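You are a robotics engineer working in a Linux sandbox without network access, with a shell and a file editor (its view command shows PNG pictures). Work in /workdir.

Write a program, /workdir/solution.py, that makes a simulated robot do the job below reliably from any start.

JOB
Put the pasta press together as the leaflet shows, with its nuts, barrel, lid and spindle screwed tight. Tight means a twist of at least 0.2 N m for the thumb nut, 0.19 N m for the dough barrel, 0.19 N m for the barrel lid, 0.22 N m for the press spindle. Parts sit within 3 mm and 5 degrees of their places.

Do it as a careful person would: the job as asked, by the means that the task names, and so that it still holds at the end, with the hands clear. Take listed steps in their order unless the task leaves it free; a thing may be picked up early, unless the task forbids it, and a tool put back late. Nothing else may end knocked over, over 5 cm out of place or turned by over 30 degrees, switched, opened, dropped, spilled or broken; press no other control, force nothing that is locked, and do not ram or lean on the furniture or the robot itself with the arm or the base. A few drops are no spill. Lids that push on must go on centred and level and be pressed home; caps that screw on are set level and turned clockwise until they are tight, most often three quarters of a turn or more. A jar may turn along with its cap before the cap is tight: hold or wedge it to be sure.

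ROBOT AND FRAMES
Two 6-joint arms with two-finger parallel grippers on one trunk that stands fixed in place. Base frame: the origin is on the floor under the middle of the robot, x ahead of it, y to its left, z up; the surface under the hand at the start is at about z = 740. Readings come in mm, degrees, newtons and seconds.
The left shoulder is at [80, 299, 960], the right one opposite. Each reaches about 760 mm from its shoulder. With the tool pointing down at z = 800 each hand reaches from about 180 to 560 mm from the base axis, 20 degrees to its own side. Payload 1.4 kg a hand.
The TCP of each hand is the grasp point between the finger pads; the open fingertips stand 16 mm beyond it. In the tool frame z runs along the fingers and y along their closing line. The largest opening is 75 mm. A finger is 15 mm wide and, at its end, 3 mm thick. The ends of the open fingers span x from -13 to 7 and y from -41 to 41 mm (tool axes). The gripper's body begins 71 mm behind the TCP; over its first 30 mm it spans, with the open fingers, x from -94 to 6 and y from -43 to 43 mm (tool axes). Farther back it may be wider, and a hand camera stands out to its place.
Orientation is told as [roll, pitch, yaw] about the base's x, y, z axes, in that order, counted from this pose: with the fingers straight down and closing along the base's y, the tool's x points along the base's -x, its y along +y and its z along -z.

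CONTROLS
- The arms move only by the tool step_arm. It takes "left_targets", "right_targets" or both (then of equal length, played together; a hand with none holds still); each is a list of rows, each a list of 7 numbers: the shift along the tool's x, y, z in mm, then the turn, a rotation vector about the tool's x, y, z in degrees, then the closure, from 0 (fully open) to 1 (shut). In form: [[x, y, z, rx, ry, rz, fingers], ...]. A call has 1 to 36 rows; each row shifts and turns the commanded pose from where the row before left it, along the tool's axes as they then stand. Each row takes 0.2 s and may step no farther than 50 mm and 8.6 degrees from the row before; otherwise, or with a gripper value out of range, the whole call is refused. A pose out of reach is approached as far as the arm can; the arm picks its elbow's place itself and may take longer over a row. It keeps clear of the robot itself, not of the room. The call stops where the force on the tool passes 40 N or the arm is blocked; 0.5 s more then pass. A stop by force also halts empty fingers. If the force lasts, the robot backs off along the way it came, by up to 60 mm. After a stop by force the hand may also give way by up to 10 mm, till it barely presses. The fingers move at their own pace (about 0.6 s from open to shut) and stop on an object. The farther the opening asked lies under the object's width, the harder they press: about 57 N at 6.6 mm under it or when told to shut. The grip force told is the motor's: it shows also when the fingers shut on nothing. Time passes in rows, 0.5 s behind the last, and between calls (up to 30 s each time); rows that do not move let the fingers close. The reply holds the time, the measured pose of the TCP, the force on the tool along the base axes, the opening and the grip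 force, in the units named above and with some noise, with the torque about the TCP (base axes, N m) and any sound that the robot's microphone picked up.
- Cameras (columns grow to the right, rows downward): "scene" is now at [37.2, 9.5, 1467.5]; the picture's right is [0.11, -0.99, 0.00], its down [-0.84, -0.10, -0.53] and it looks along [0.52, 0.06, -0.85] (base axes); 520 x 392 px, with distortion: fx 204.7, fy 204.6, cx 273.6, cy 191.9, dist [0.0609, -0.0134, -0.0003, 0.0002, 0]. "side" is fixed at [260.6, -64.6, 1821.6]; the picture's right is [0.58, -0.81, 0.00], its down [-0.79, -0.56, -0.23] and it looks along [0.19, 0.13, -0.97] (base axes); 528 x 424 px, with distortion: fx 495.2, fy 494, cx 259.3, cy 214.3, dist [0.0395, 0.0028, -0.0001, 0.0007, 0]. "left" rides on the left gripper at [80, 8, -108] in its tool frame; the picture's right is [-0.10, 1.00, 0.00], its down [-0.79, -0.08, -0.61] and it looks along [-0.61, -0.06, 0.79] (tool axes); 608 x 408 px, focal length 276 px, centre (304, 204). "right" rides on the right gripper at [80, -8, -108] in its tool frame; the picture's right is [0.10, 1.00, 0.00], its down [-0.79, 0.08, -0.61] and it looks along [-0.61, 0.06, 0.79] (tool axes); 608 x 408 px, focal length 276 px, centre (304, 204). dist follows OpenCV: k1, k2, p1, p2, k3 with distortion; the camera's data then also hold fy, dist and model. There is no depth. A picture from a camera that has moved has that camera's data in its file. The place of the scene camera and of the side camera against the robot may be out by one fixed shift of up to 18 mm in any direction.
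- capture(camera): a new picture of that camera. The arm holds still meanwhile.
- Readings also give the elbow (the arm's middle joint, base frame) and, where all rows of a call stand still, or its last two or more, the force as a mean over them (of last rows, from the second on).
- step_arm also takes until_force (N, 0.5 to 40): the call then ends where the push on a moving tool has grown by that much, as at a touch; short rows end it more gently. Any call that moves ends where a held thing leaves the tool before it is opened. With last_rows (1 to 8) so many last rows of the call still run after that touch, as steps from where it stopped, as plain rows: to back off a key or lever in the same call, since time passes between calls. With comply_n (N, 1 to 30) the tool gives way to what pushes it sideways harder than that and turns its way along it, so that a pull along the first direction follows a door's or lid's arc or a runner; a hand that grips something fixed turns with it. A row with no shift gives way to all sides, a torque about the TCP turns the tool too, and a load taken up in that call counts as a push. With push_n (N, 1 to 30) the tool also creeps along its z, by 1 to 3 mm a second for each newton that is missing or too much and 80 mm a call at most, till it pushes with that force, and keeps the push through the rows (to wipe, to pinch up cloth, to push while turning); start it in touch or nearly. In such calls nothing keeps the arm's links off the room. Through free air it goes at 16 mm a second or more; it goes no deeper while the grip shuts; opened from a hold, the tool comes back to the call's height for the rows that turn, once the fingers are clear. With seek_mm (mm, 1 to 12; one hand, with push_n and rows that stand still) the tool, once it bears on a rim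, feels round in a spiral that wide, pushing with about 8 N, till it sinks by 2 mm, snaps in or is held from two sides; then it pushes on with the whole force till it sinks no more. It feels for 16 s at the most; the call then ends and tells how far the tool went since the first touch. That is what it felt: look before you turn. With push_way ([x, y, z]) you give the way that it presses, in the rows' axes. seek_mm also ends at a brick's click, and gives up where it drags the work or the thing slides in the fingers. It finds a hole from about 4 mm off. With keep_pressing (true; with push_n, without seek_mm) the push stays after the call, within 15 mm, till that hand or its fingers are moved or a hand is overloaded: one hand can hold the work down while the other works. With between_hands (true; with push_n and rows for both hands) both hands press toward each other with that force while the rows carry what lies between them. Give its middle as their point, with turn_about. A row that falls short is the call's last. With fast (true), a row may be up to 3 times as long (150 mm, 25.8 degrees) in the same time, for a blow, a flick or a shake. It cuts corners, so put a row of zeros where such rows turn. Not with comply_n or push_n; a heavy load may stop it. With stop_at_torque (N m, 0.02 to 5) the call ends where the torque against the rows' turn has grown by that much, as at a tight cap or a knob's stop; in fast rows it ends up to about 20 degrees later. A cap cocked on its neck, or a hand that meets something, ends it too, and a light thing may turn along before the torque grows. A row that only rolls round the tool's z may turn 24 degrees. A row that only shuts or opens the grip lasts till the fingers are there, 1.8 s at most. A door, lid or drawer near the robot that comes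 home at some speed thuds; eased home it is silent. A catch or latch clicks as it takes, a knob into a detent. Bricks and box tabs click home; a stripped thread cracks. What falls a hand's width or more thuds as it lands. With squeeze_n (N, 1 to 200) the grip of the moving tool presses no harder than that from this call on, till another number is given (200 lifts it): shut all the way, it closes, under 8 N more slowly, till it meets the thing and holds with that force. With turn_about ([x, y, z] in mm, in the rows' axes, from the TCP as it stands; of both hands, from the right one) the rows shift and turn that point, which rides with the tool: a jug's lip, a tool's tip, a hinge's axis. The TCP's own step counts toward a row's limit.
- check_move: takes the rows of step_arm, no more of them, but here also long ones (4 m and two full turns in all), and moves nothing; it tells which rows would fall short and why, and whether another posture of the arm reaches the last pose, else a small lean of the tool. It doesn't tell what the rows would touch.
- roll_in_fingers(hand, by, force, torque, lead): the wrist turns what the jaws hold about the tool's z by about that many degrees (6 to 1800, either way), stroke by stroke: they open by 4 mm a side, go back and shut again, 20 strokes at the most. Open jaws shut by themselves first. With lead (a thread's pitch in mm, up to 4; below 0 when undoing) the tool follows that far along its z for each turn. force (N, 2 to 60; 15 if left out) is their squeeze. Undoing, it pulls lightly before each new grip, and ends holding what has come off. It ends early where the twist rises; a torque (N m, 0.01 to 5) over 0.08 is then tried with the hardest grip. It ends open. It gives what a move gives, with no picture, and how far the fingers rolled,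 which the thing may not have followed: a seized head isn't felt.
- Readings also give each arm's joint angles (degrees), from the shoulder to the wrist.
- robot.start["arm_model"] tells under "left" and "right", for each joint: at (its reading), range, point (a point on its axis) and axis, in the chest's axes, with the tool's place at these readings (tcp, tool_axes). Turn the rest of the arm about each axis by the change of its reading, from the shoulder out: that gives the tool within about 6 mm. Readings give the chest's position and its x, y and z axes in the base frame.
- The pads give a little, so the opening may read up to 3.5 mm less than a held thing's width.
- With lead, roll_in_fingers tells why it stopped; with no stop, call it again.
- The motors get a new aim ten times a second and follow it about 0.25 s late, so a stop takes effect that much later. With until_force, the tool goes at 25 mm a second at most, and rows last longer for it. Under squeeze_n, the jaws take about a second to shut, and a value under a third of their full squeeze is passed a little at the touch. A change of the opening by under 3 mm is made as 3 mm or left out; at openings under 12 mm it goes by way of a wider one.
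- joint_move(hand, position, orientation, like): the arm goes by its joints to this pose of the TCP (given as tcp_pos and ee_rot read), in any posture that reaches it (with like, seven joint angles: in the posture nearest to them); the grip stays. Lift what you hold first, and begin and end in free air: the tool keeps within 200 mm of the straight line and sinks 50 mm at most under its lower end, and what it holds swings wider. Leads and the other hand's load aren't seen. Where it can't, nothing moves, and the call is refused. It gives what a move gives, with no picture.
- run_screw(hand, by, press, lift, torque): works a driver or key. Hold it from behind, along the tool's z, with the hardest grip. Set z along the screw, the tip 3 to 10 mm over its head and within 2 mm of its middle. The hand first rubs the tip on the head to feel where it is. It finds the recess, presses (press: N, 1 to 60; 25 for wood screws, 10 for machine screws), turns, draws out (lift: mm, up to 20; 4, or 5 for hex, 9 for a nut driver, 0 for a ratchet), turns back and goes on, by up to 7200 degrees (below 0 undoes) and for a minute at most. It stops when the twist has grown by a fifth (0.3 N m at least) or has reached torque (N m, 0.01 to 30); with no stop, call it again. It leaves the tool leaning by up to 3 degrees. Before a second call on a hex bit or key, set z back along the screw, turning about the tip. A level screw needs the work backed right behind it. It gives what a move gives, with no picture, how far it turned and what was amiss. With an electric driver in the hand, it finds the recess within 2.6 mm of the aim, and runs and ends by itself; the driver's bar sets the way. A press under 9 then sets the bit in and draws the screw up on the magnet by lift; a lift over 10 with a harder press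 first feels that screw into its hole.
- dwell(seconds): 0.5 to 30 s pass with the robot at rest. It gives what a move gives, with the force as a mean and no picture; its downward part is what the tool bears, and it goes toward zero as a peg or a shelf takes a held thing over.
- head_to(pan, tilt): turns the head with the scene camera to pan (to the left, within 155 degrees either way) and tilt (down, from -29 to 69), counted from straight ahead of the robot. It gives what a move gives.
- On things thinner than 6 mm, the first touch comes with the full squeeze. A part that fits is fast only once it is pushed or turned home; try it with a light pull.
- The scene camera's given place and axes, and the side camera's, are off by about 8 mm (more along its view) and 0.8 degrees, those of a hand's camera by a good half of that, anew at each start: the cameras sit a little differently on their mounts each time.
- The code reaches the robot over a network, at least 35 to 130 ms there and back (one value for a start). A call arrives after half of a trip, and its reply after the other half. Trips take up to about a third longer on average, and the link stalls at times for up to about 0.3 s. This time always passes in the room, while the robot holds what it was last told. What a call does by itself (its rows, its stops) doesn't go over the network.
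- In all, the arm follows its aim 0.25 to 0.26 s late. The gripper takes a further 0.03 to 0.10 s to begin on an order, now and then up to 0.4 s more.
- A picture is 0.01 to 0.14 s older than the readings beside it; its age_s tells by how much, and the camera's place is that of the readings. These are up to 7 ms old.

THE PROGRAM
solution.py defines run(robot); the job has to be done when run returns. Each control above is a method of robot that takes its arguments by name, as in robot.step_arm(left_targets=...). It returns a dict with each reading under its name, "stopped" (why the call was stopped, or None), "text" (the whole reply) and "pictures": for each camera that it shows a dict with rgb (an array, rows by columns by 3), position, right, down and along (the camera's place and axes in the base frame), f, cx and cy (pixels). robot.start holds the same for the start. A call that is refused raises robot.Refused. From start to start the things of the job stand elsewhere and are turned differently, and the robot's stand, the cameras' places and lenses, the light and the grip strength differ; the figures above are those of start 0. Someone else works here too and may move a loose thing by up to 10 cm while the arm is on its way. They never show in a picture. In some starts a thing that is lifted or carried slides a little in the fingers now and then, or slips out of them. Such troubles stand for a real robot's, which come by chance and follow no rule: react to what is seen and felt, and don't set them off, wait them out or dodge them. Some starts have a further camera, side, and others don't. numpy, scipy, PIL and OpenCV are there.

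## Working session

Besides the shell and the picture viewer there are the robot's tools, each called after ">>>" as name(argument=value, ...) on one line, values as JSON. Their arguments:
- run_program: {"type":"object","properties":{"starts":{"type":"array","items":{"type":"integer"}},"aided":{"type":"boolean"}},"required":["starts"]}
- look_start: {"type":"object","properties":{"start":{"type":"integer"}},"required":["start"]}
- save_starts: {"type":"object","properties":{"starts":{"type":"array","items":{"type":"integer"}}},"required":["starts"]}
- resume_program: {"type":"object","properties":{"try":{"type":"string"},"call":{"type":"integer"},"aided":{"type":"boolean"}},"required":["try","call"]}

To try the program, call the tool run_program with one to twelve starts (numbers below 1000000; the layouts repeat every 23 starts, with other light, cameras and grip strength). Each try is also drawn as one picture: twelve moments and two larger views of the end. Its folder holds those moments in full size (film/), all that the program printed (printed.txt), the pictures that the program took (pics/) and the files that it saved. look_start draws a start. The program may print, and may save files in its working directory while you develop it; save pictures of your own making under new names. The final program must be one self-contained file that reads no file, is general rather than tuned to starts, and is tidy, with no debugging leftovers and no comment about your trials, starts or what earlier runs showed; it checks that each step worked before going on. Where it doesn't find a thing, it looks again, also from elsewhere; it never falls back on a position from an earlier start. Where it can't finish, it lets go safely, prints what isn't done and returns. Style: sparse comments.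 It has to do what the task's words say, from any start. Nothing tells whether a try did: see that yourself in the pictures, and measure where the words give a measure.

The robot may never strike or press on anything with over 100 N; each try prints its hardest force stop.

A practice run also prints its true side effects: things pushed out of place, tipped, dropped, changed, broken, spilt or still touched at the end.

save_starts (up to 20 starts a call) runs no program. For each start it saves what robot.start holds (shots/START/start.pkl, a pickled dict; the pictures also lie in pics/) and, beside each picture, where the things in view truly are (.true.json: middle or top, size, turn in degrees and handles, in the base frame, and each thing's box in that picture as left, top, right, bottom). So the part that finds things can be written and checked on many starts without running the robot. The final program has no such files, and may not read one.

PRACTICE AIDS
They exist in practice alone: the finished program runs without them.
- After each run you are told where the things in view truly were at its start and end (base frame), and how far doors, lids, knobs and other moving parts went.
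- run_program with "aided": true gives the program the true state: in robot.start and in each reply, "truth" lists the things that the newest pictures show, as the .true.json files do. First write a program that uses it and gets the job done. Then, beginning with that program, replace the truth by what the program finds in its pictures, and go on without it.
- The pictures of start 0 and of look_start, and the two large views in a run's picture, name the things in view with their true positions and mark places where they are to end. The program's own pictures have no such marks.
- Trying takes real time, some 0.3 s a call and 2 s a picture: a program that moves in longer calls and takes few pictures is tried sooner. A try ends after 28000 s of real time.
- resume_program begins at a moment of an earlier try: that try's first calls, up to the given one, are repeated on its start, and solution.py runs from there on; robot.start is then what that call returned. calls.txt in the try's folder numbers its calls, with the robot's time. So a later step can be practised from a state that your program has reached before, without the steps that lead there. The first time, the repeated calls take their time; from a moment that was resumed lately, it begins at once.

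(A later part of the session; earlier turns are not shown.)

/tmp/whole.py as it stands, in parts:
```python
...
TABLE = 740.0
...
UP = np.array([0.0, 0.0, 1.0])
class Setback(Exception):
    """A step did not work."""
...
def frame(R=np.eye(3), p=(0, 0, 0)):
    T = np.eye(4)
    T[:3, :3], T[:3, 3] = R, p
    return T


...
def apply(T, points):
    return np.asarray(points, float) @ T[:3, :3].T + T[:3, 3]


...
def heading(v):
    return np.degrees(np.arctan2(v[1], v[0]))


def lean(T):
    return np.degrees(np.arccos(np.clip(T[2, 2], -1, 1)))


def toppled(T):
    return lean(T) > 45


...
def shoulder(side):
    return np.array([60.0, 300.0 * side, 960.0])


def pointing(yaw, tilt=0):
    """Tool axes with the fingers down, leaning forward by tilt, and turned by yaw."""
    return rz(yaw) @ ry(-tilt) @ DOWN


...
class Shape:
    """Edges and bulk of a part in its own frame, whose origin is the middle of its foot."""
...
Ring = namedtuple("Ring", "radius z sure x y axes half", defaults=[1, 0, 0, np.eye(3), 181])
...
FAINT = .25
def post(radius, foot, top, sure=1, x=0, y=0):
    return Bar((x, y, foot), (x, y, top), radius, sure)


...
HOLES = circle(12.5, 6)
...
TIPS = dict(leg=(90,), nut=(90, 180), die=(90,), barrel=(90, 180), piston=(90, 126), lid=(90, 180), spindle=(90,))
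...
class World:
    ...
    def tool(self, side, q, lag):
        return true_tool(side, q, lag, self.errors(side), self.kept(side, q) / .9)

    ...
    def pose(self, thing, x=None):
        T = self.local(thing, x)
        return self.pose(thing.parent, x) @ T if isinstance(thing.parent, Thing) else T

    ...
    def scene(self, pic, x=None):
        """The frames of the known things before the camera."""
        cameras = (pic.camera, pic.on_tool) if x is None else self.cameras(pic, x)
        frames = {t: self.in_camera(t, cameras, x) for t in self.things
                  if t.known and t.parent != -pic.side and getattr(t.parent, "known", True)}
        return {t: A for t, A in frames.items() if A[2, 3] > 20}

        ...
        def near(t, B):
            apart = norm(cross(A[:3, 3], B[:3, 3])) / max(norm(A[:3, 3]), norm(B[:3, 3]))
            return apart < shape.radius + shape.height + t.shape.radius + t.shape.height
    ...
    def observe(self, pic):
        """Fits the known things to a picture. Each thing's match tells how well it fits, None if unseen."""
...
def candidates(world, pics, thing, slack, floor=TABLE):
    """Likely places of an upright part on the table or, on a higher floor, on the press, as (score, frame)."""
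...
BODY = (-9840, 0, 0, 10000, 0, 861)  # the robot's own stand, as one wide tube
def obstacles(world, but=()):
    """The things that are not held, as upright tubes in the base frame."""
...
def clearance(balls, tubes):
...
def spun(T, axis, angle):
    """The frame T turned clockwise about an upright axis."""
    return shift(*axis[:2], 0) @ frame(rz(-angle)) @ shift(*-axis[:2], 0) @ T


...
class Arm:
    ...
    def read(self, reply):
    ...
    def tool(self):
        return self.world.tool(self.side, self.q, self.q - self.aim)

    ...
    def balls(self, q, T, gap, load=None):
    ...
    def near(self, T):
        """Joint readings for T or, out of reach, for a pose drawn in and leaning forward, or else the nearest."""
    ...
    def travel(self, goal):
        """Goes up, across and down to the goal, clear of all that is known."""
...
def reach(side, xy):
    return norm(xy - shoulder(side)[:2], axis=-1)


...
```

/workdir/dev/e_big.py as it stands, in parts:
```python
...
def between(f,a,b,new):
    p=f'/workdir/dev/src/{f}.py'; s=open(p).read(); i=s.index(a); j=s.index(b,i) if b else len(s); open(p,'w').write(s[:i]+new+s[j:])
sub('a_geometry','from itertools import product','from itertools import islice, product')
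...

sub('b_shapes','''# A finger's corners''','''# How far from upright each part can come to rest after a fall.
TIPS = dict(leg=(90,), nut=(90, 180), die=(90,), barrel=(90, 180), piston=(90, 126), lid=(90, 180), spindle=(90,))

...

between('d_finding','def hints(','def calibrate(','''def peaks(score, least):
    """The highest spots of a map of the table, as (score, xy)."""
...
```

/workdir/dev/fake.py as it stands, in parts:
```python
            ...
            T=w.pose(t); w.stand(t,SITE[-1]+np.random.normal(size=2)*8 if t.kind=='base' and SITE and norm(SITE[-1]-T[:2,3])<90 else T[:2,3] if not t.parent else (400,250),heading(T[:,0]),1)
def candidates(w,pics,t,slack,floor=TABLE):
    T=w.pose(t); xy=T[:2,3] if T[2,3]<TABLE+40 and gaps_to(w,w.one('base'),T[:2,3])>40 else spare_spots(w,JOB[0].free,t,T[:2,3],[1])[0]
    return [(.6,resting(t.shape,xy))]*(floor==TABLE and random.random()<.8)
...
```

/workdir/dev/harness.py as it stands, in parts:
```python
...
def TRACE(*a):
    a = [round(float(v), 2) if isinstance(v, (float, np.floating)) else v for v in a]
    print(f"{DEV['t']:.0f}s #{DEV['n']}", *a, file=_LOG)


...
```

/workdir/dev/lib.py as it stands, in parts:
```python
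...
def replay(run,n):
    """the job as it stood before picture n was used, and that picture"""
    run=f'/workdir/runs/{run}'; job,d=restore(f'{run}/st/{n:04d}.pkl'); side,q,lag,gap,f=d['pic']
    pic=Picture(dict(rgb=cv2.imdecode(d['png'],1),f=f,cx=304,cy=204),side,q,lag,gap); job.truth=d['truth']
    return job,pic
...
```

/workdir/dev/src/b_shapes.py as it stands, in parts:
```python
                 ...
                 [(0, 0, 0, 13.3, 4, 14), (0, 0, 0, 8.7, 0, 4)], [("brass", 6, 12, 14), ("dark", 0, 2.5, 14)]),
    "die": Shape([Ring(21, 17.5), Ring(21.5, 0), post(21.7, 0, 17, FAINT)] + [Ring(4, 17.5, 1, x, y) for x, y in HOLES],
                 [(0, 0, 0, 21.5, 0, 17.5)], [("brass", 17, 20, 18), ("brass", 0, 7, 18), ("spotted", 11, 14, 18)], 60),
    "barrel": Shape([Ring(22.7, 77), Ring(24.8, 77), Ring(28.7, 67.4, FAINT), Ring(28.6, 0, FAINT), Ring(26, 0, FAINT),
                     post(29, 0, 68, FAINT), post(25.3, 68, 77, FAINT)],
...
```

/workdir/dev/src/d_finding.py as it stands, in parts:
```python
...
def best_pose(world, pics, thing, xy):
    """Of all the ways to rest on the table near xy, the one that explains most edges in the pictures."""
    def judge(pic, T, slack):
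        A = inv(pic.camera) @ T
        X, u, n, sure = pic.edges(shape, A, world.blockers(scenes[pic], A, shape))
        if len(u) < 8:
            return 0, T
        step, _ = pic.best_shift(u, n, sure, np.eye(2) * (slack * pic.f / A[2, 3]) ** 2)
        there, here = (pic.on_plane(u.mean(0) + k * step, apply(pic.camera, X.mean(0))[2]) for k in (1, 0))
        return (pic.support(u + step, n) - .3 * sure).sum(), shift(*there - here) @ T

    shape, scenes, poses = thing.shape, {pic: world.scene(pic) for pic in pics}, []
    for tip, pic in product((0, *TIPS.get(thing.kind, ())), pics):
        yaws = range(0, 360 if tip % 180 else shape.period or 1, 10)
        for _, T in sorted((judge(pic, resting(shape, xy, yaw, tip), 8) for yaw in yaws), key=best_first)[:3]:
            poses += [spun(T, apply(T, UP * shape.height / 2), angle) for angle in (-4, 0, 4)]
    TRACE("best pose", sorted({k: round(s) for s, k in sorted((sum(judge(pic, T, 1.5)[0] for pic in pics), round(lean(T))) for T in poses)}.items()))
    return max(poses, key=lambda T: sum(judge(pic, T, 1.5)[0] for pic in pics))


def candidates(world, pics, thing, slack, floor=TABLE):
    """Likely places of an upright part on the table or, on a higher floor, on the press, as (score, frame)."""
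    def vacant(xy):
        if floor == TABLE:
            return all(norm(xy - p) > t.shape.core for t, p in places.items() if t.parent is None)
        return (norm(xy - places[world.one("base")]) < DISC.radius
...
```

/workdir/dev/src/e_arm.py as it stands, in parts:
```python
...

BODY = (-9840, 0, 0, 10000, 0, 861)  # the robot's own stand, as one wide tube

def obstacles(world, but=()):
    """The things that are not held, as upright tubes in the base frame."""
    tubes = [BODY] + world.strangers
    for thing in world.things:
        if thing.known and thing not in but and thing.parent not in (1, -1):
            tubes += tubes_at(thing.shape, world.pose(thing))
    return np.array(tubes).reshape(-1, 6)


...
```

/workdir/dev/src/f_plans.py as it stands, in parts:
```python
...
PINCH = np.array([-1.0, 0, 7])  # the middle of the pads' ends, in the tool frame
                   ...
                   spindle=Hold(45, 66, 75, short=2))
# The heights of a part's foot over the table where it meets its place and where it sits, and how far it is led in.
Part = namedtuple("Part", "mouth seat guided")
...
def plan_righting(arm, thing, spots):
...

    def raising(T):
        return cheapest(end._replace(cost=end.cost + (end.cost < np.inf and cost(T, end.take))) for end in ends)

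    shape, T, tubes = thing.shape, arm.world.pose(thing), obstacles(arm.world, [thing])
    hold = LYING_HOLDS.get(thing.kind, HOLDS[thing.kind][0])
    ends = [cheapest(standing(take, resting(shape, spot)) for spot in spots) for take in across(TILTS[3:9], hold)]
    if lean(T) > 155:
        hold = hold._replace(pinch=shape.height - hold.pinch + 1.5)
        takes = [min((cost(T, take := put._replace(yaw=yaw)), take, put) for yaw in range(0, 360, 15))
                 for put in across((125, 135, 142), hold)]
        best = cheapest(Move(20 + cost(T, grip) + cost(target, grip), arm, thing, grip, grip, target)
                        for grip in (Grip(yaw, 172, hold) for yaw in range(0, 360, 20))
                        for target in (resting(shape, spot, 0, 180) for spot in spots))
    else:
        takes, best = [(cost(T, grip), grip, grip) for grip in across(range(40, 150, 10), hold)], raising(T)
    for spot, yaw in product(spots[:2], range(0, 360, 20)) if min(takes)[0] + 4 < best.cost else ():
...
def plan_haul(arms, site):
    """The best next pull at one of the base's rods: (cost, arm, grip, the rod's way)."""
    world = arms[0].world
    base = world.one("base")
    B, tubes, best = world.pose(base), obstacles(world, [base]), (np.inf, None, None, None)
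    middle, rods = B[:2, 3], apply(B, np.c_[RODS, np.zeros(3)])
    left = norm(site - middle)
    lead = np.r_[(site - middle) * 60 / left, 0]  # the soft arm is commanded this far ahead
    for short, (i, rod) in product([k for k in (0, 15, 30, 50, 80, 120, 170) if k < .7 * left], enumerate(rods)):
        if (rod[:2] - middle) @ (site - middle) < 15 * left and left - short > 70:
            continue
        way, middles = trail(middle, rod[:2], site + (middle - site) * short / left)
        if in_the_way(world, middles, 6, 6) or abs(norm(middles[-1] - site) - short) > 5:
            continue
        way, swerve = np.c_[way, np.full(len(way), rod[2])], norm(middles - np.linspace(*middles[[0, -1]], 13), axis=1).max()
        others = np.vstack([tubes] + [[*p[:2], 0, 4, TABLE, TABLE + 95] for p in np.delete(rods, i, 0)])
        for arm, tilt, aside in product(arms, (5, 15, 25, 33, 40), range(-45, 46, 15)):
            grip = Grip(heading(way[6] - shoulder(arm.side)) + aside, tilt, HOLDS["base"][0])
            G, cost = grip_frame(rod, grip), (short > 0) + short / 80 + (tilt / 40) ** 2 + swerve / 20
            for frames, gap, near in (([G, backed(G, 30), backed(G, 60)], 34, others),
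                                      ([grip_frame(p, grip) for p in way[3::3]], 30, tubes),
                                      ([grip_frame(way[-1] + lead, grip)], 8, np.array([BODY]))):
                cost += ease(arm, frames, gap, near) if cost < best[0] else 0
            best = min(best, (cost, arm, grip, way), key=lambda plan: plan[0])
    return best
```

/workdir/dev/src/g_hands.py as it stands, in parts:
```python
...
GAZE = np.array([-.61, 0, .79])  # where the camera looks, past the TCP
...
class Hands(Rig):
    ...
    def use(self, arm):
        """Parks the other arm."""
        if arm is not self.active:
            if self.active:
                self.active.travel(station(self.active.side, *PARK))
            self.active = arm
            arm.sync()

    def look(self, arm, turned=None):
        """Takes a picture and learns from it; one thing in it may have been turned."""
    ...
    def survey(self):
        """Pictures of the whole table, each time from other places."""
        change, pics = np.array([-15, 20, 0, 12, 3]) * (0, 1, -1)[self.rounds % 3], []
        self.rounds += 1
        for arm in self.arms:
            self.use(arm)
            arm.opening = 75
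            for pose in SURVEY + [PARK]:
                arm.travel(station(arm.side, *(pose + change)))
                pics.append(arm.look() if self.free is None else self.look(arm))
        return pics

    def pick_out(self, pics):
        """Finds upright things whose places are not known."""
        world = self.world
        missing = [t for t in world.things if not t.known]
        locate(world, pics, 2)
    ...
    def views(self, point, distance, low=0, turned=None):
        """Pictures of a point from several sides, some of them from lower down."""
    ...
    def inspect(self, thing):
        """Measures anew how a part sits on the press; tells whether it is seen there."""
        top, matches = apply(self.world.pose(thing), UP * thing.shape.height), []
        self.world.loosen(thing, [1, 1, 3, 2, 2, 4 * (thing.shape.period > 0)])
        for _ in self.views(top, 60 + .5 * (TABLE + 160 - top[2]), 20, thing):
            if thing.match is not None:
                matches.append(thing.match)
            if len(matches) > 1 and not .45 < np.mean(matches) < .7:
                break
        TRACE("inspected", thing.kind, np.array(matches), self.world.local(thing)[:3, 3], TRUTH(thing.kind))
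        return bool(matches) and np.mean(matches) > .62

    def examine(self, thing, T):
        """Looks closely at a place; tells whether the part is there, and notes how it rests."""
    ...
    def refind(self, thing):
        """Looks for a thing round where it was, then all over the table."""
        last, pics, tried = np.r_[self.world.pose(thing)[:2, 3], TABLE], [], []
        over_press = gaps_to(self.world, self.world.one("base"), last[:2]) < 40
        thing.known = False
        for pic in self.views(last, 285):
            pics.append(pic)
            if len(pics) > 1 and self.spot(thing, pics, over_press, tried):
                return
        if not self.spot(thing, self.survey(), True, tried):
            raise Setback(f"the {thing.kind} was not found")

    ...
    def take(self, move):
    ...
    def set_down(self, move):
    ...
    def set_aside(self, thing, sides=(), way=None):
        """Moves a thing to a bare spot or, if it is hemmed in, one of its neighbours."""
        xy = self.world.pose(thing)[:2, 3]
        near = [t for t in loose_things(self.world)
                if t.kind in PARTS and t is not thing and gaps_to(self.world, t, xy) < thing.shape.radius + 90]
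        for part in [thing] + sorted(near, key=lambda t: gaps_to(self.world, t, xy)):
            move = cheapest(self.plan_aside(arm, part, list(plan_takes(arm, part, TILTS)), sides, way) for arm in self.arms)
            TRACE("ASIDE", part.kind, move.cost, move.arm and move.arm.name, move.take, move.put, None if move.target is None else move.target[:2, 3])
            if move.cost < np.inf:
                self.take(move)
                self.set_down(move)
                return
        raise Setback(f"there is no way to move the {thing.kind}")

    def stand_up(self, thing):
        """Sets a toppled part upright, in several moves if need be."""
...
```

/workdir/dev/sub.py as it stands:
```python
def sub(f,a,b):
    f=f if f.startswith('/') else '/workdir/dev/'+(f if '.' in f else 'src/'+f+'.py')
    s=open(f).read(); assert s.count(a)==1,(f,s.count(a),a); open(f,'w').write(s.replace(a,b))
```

```bash
cd /workdir/dev; cat > e.py <<'E'
from sub import sub
def between(f,a,b,new):
    p=f'/workdir/dev/src/{f}.py'; s=open(p).read(); i=s.index(a); j=s.index(b,i) if b else len(s); open(p,'w').write(s[:i]+new+s[j:])
sub('b_shapes','''    "die": Shape([Ring(21, 17.5), Ring(21.5, 0), post(21.7, 0, 17, FAINT)] + [Ring(4, 17.5, 1, x, y) for x, y in HOLES],
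''','''    "die": Shape([Ring(21, 17.5), Ring(21.5, 0), post(21.7, 0, 17, FAINT)]
                 + [Ring(4, z, 1, x, y) for z, holes in ((17.5, HOLES), (0, HOLES[1:])) for x, y in holes],
''')
sub('b_shapes','die=(90,), barrel=(90, 180), piston=(90, 126), lid=(90, 180), spindle=(90,))','die=(90, 180), barrel=(90, 180), piston=(90, 126, 180), lid=(90, 180),\n            spindle=(90,))')
between('d_finding','    shape, scenes, poses = thing.shape','def candidates(','''    shape, scenes, poses = thing.shape, {pic: world.scene(pic) for pic in pics}, []
    for slack in (5 + shape.radius / 3, 3):
        for tip, pic in product((0, *TIPS.get(thing.kind, ())), pics):
            yaws = range(0, 360 if tip % 180 or tip and shape.period else shape.period or 1, 10)
            for _, T in sorted((judge(pic, resting(shape, xy, yaw, tip), slack) for yaw in yaws), key=best_first)[:3]:
                turned = [spun(T, apply(T, UP * shape.height / 2), angle) for angle in (-4, 0, 4)]
                poses += [(sum(judge(pic, T, 1.5)[0] for pic in pics), T) for T in turned]
        best = min(poses, key=best_first)[1]
        xy = apply(best, UP * shape.height / 2)[:2]
    TRACE("best pose", sorted({k: round(s) for s, k in sorted((s, round(lean(T))) for s, T in poses)}.items()))
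    return best


''')
sub('e_arm','''BODY = (-9840, 0, 0, 10000, 0, 861)  # the robot's own stand, as one wide tube''','''BODY = [(-9840, 0, 0, 10000, 0, 861), (-60, 0, 0, 130, 0, 1500)]  # the robot's own stand and neck''')
sub('e_arm','tubes = [BODY] + world.strangers','tubes = BODY + world.strangers')
sub('f_plans','np.array([BODY])','np.array(BODY)')
sub('f_plans','''# The heights of a part's foot''','''UPENDED_PINCH = dict(nut=2, die=0, barrel=22, piston=3, lid=4)
# The heights of a part's foot''')
sub('f_plans','hold._replace(pinch=shape.height - hold.pinch + 1.5)','hold._replace(pinch=UPENDED_PINCH[thing.kind])')
sub('g_hands','''        self.use(arm)
        arm.opening, tubes = 75, obstacles(self.world)
        for aside, tilt in ((0, 0), (-40, low), (40, low), (80, 0), (-80, 0)):
            R = pointing(heading(point - shoulder(arm.side)) + aside, tilt)
            T = frame(R, point - distance * R @ GAZE)
            if reach(arm.side, T[:2, 3]) > 215:
                q = arm.near(T)
                if clearance(arm.balls(q, self.world.tool(arm.side, q, np.zeros(6)), 75), tubes) > 12:
                    arm.travel(T)
                    yield self.look(arm, turned)
''','''        for aside, tilt in ((0, 0), (-40, low), (40, low), (80, 0), (-80, 0), (0, -20), (-50, -15), (50, -15)):
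            R = pointing(heading(point - shoulder(arm.side)) + aside, tilt)
            T = frame(R, point - distance * R @ GAZE)
            if reach(arm.side, T[:2, 3]) > 215:
                q = arm.near(T)
                if clearance(arm.balls(q, self.world.tool(arm.side, q, np.zeros(6)), 75), obstacles(self.world)) > 12:
                    self.use(arm)
                    arm.opening = 75
                    arm.travel(T)
                    yield self.look(arm, turned)
''')
sub('g_hands','''        for pic in self.views(last, 285):
''','''        for pic in islice(self.views(last, 285), 4):
''')
sub('g_hands','''        for _ in self.views(top, 60 + .5 * (TABLE + 160 - top[2]), 20, thing):
''','''        for _ in islice(self.views(top, 60 + .5 * (TABLE + 160 - top[2]), 20, thing), 5):
''')
sub('g_hands','''                self.take(move)
                self.set_down(move)
        if toppled(world.pose(thing)):
''','''                self.take(move)
                self.set_down(move)
                if not self.examine(thing, T := world.pose(thing), False):
                    raise Setback(f"the {thing.kind} is not where it was put")
        if toppled(world.pose(thing)):
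''')
E
sed -n '/def examine/,/def spot/p' src/g_hands.py; grep -n "BODY" src/*; grep -n "#11[0-9] \|#12[0-5] " ../runs/036_start103/out.txt | cut -c1-140 | head
```

```text
    def examine(self, thing, T):
        """Looks closely at a place; tells whether the part is there, and notes how it rests."""
        world, matches = self.world, []
        world.lay(thing, T, 0)
        pics = list(islice(self.views(T[:3, 3] + 12 * UP, 60 + thing.shape.height, 22), 3))
        thing.known = False
        if pics:
            world.lay(thing, T if T[2, 3] > TABLE + 1 else best_pose(world, pics, thing, T[:2, 3]), 2.5)
        for pic in pics * 2:
            world.observe(pic)
            if thing.match is not None:
                matches.append(thing.match)
        thing.known = bool(matches) and np.mean(matches) > .62
        TRACE("examined", thing.kind, np.array(matches), apply(world.pose(thing), UP * thing.shape.height / 2), lean(world.pose(thing)), TRUTH(thing.kind))
        return thing.known

    def spot(self, thing, pics, fell_on_press, tried):
src/e_arm.py:29:BODY = (-9840, 0, 0, 10000, 0, 861)  # the robot's own stand, as one wide tube
src/e_arm.py:34:    tubes = [BODY] + world.strangers
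src/f_plans.py:284:                                      ([grip_frame(way[-1] + lead, grip)], 8, np.array([BODY]))):
60:231s #111 look base:0.96 dish:0.98 leg:0.93 nut:1.00 nut:0.96 nut:1.00 die:0.97 spindle:0.93 holder:0.96
61:231s #111 spots [(0.52, array([332.,  43., 740.])), (0.42, array([342.,  47., 740.])), (0.4, array([348.,  59., 740.]))] [(0.25, array([3
62:236s #113 look base:0.88 leg:0.86 barrel:0.87 piston:0.28
63:240s #115 look base:0.72 barrel:0.96 piston:0.33
64:240s #115 best pose [(0, -5), (90, 0), (126, -2)]
65:240s #115 examined piston [0.48 0.64 0.36 0.66] [756.16  35.59 759.68] 92.29 
66:250s #117 examined piston [] [ 148.   -336.    760.15] 0.0 
67:257s #119 look base:0.96 dish:0.93 leg:0.99 leg:0.90 leg:0.95 plate:0.97 nut:0.96 nut:1.00 die:0.98 holder:0.82
68:257s #119 spots [(0.42, array([332.,  43., 740.])), (0.39, array([348.,  59., 740.])), (0.34, array([342.,  47., 740.]))] [(0.28, array([
69:262s #120 send stopped ['right hand out of reach, approached as far as the arm can: row 19 (row 19: the arm would meet the other arm; sho
```

```bash
cd /workdir/dev; python - <<'E'
s=open('e.py').read()
s=s.replace('''                if not self.examine(thing, T := world.pose(thing), False):
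''','''                if not toppled(T := world.pose(thing)) and not self.examine(thing, T):
''')
open('e.py','w').write(s)
E
grep -c "UPENDED_PINCH" src/f_plans.py; grep -q UPENDED_PINCH src/f_plans.py || python e.py; grep -c "UPENDED_PINCH" src/f_plans.py; cat > t31.py <<'E'
from lib import *
for run,n in (('036_start93',89),('036_start94',139),('036_start93',208)):
    ns=sorted(int(f[-8:-4]) for f in glob.glob(f'/workdir/runs/{run}/st/*.pkl')); n=max(k for k in ns if k<=n+2)
    job,pic=replay(run,n); w=job.world; w.observe(pic); a=job.active; T=a.tool(); B=a.balls(a.q,T,a.gap); tubes=obstacles(w,[job.busy])
    print(run,n,'tool z axis',T[:3,2],'x axis',T[:3,0],'pinch',apply(T,PINCH),'clear',round(clearance(B,tubes),1))
    print('   corner',apply(T,[[-94,43,-71],[-94,-43,-71],[-2,24,16.5],[-2,-24,16.5],[-18,24,-2]])[:,2]-TABLE,'force',a.force,a.moment,a.aim-a.q, 'nut',apply(w.pose(job.busy),[0,0,7]))
E
python t31.py
```

```text
0
2
036_start93 89 tool z axis [ 0.15  0.68 -0.72] x axis [0.15 0.7  0.7 ] pinch [ 337.62 -400.36  761.16] clear 42.9
   corner [12.21 12.4  13.6  13.7  15.72] force [-0.5 -0.7  4.1] [-0.92 -0.09 -0.16] [ 0.34  0.65  0.11 -1.32  0.    0.06] nut [ 339.25 -390.34  752.76]
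036_start94 139 tool z axis [ 0.12  0.67 -0.73] x axis [0.14 0.72 0.68] pinch [ 391.63 -422.7   760.82] clear 999.0
   corner [13.91 14.4  13.06 13.34 15.62] force [-0.7 -1.2  2. ] [-0.5   0.11 -0.01] [ 0.42  0.83  0.38 -1.1  -1.01 -0.27] nut [ 393.22 -409.32  752.89]
036_start93 208 tool z axis [ 0.32  0.55 -0.77] x axis [0.39 0.67 0.63] pinch [ 284.02 -534.11  752.37] clear 25.4
   corner [14.1  14.01  4.4   4.35  8.63] force [0.1 1.2 0.1] [-0.06  0.06 -0.05] [ 0.08 -0.18 -0.25  0.02 -0.04  0.12] nut [ 287.96 -528.05  751.65]
```

```bash
cd /workdir/runs/036_start93; ls film | tr '\n' ' '; python - <<'E'
import cv2,glob,numpy as np
fs=sorted(glob.glob('film/*.png')); ims=[cv2.imread(f) for f in fs]; print([i.shape for i in ims][:3])
sel=[ims[i] for i in (5,6,8,10)]
cv2.imwrite('/tmp/a.png',np.vstack([np.hstack(sel[:2]),np.hstack(sel[2:])]))
E
```

```text
00_0s.png 01_20s.png 02_39s.png 03_59s.png 04_107s.png 05_128s.png 06_154s.png 07_190s.png 08_233s.png 09_288s.png 10_339s.png 11_389s.png [(400, 640, 3), (400, 640, 3), (400, 640, 3)]
```

View /tmp/a.png

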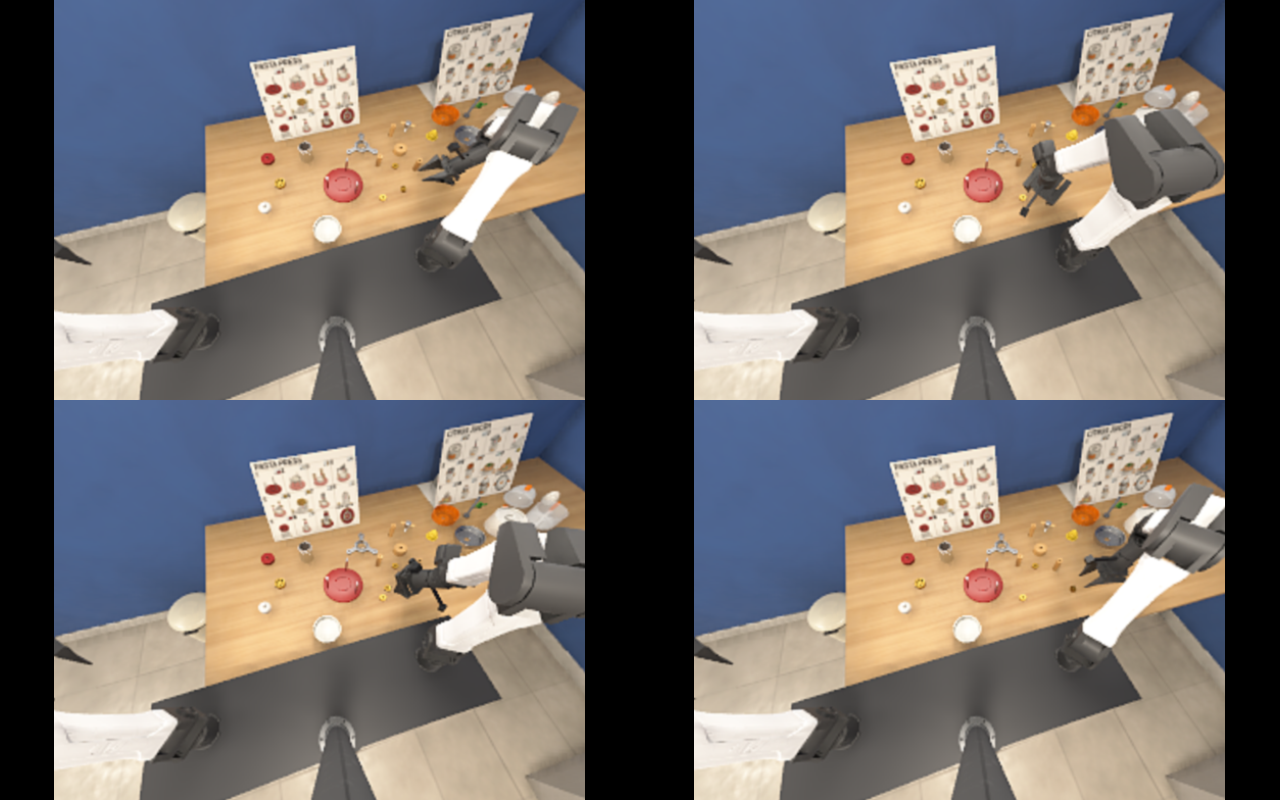

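```bash
cd /workdir/dev; ls; wc -l src/*; cat build.py; cat harness.py
```

```text
boxpose.py
build.py
cal.py
cal1.py
cal2.py
crop.py
dry.py
e.py
e_big.py
exp
fake.py
fing.py
fing2.py
geo1.py
geo2.py
geo3.py
geo4.py
harness.py
hd.py
hist.py
index.py
k1.py
k2.py
kin0.py
lib.py
mont.py
pecks.py
refine.py
reg.py
sends.py
sends2.py
setbacks.py
sl.py
slips.py
solution_034.py
src
src_bak1
src_bak2
src_bak3
sub.py
t1.py
t10.py
t11.py
t12.py
t13.py
t14.py
t15.py
t16.py
t17.py
t18.py
t19.py
t2.py
t20.py
t21.py
t22.py
t23.py
t24.py
t25.py
t26.py
t27.py
t28.py
t29.py
t3.py
t30.py
t31.py
t4.py
t5.py
t6.py
t7.py
t8.py
t9.py
vis0.py
zoom.py
   175 src/a_geometry.py
   154 src/b_shapes.py
   371 src/c_vision.py
   181 src/d_finding.py
   307 src/e_arm.py
   288 src/f_plans.py
   342 src/g_hands.py
   340 src/h_job.py
  2158 total
"""build.py final | dev [experiment.py] : writes /workdir/solution.py"""
import glob,sys,re
src=''.join(open(f).read() for f in sorted(glob.glob('/workdir/dev/src/[a-z]_*.py')))
if sys.argv[1]=='final':
    src=''.join(l for l in src.splitlines(True) if not re.match(r'\s*(TRACE|SHOW|CHECKPOINT)\(',l))
    assert not re.search('TRACE|SHOW|CHECKPOINT|TRUTH',src)
else:
    src+=open('/workdir/dev/harness.py').read()
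    if len(sys.argv)>2: src+='\n\n'+open(sys.argv[2]).read()
    src+='\n\nrun = guarded(run)\n'
compile(src,'solution.py','exec')
open('/workdir/solution.py','w').write(src)


# ================================================================ development harness
import os, pickle, sys, time, traceback
cv2.setNumThreads(1)
np.set_printoptions(precision=2, suppress=True, linewidth=200, legacy="1.25")
_LOG = open("out.txt", "w", buffering=1)
os.makedirs("ov", exist_ok=True)
DEV = dict(n=0, t=0.0, truth=[], rig=None, robot=None)
NAME = {'pasta press base': 'base', 'pasta dish': 'dish', 'three-armed plate': 'plate', 'wooden leg': 'leg', 'pasta die': 'die',
        'dough piston': 'piston', 'dough barrel': 'barrel', 'barrel lid': 'lid', 'press spindle': 'spindle', 'thumb nut': 'nut',
        'spindle holder': 'holder'}


def TRACE(*a):
    a = [round(float(v), 2) if isinstance(v, (float, np.floating)) else v for v in a]
    print(f"{DEV['t']:.0f}s #{DEV['n']}", *a, file=_LOG)


_call = Rig.call


def _traced_call(self, control, **k):
    DEV["rig"] = self
    try:
        r = _call(self, control, **k)
    except Exception as e:
        DEV["n"] += 1
        TRACE("REFUSED", control, e)
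        raise
    DEV["n"] += 1
    DEV["t"] = r.get("time", DEV["t"])
    DEV["reply"] = r
    if DEV["t"] > DEV.get("cap", 2300):
        raise RuntimeError("TIME CAP")
    if r.get("truth"):
        DEV["truth"] = r["truth"]
    if r["stopped"]:
        TRACE("STOPPED", control, r["stopped"])
    for line in r["text"].splitlines():
        if "sound" in line or "microphone" in line or "hear" in line:
            TRACE("SOUND", line)
    if control not in ("step_arm", "capture", "joint_move", "dwell") or "seek_mm" in k:
        TRACE("TEXT", " | ".join(l for l in r["text"].splitlines() if not l.startswith(("left_", "right_", "chest", "head", "time")))[:500])
    return r


Rig.call = _traced_call
_send, SENDS = Arm.send, []


def _logged_send(self, aims, opening=None, **options):
    before, aim = self.q, self.aim
    out = _send(self, aims, opening, **options)
    SENDS.append((sys._getframe(1).f_code.co_name, self.side, DEV["n"], before, aim, np.array(aims), self.q, self.held and self.held.kind, self.force, self.moment))
    return out


Arm.send = _logged_send
_look = Arm.look
os.makedirs("st", exist_ok=True)


def _saved_look(self):
    pic = _look(self)
    if self.world.one("base").known:
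        d = _plain(self.rig, ("free",))
        d["world"]["P"] = np.float32(d["world"]["P"])
        pickle.dump(dict(d, pic=(pic.side, pic.q, pic.lag, pic.gap, pic.f), truth=DEV["truth"],
                         png=cv2.imencode(".png", DEV["reply"]["pictures"][self.name]["rgb"][:300])[1]), open(f"st/{DEV['n']:04d}.pkl", "wb"))
    return pic


Arm.look = _saved_look


def save_overlay(w, pic, name):
    im = cv2.resize(np.uint8(pic.image[:, :, ::-1]), None, fx=2, fy=2, interpolation=cv2.INTER_CUBIC)
    for t, X, u, n, _ in w.outlines(pic, list(w.scene(pic)), w.x):
        for p in u:
            cv2.circle(im, tuple(int(v) for v in (p + .5) * 2), 1, (0, 255, 0) if (t.match or 0) >= .5 else (255, 0, 255), -1)
    cv2.putText(im, name, (5, 22), 0, .8, (0, 0, 255), 2)
    cv2.imwrite(f"ov/{name}.jpg", im)


def SHOW(job, pic):
    w = job.world
    save_overlay(w, pic, f"{DEV['n']:04d}")
    TRACE("look", " ".join(f"{t.kind}{'*' * (t.parent in (1, -1))}:{t.match:.2f}" for t in w.things if t.match is not None))


def TRUTH(kind):
    return " ".join(f"({t['centre'][0]:.0f},{t['centre'][1]:.0f} z{t['foot_top_z'][0] - 740:.0f}-{t['foot_top_z'][1] - 740:.0f} yaw{t['yaw']:.0f} tilt{t['tilt']})"
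                    for t in DEV["truth"] if NAME.get(t["name"]) == kind and (kind == "base" or t["foot_top_z"][0] > 741))


def _plain(job, skip=()):
    w = job.world
    index = {t: i for i, t in enumerate(w.things)}
    ref = lambda v: ("thing", index[v]) if isinstance(v, Thing) else ("arm", job.arms.index(v)) if isinstance(v, Arm) else ("grip", (*v[:2], tuple(v[2]))) if isinstance(v, Grip) else v
    pack = lambda o, skip: {k: ref(v) for k, v in vars(o).items() if k not in skip}
    return dict(n=DEV["n"], t=DEV["t"], world=pack(w, ("things",)), things=[pack(t, ("shape",)) for t in w.things],
                arms=[pack(a, ("rig", "world")) for a in job.arms], job=pack(job, ("robot", "world", "arms", "pictures") + skip))


def CHECKPOINT(job, label):
    pickle.dump(_plain(job), open(f"ck_{DEV['n']:04d}.pkl", "wb"))
    TRACE("CHECKPOINT", label)


def RESTORE(job, path):
    d, w = pickle.load(open(path, "rb")), job.world
    def un(v):
        if not (isinstance(v, tuple) and len(v) == 2 and isinstance(v[0], str)):
            return v
        return Grip(*v[1][:2], Hold(*v[1][2])) if v[0] == "grip" else (w.things if v[0] == "thing" else job.arms)[v[1]]
    for o, state in [(w, d["world"]), (job, d["job"]), *zip(w.things, d["things"]), *zip(job.arms, d["arms"])]:
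        vars(o).update({k: un(v) for k, v in state.items()})
    DEV["n"], DEV["t"] = d["n"], d["t"]
    w.P = np.float64(w.P)


def guarded(body):
    def run(robot):
        DEV["robot"] = robot
        t0 = time.process_time()
        try:
            body(robot)
        except Exception:
            traceback.print_exc(file=_LOG)
            print("CRASH", traceback.format_exc()[-150:])
        pickle.dump(SENDS, open("sends.pkl", "wb"))
        TRACE("END cpu", round(time.process_time() - t0))
    return run
```

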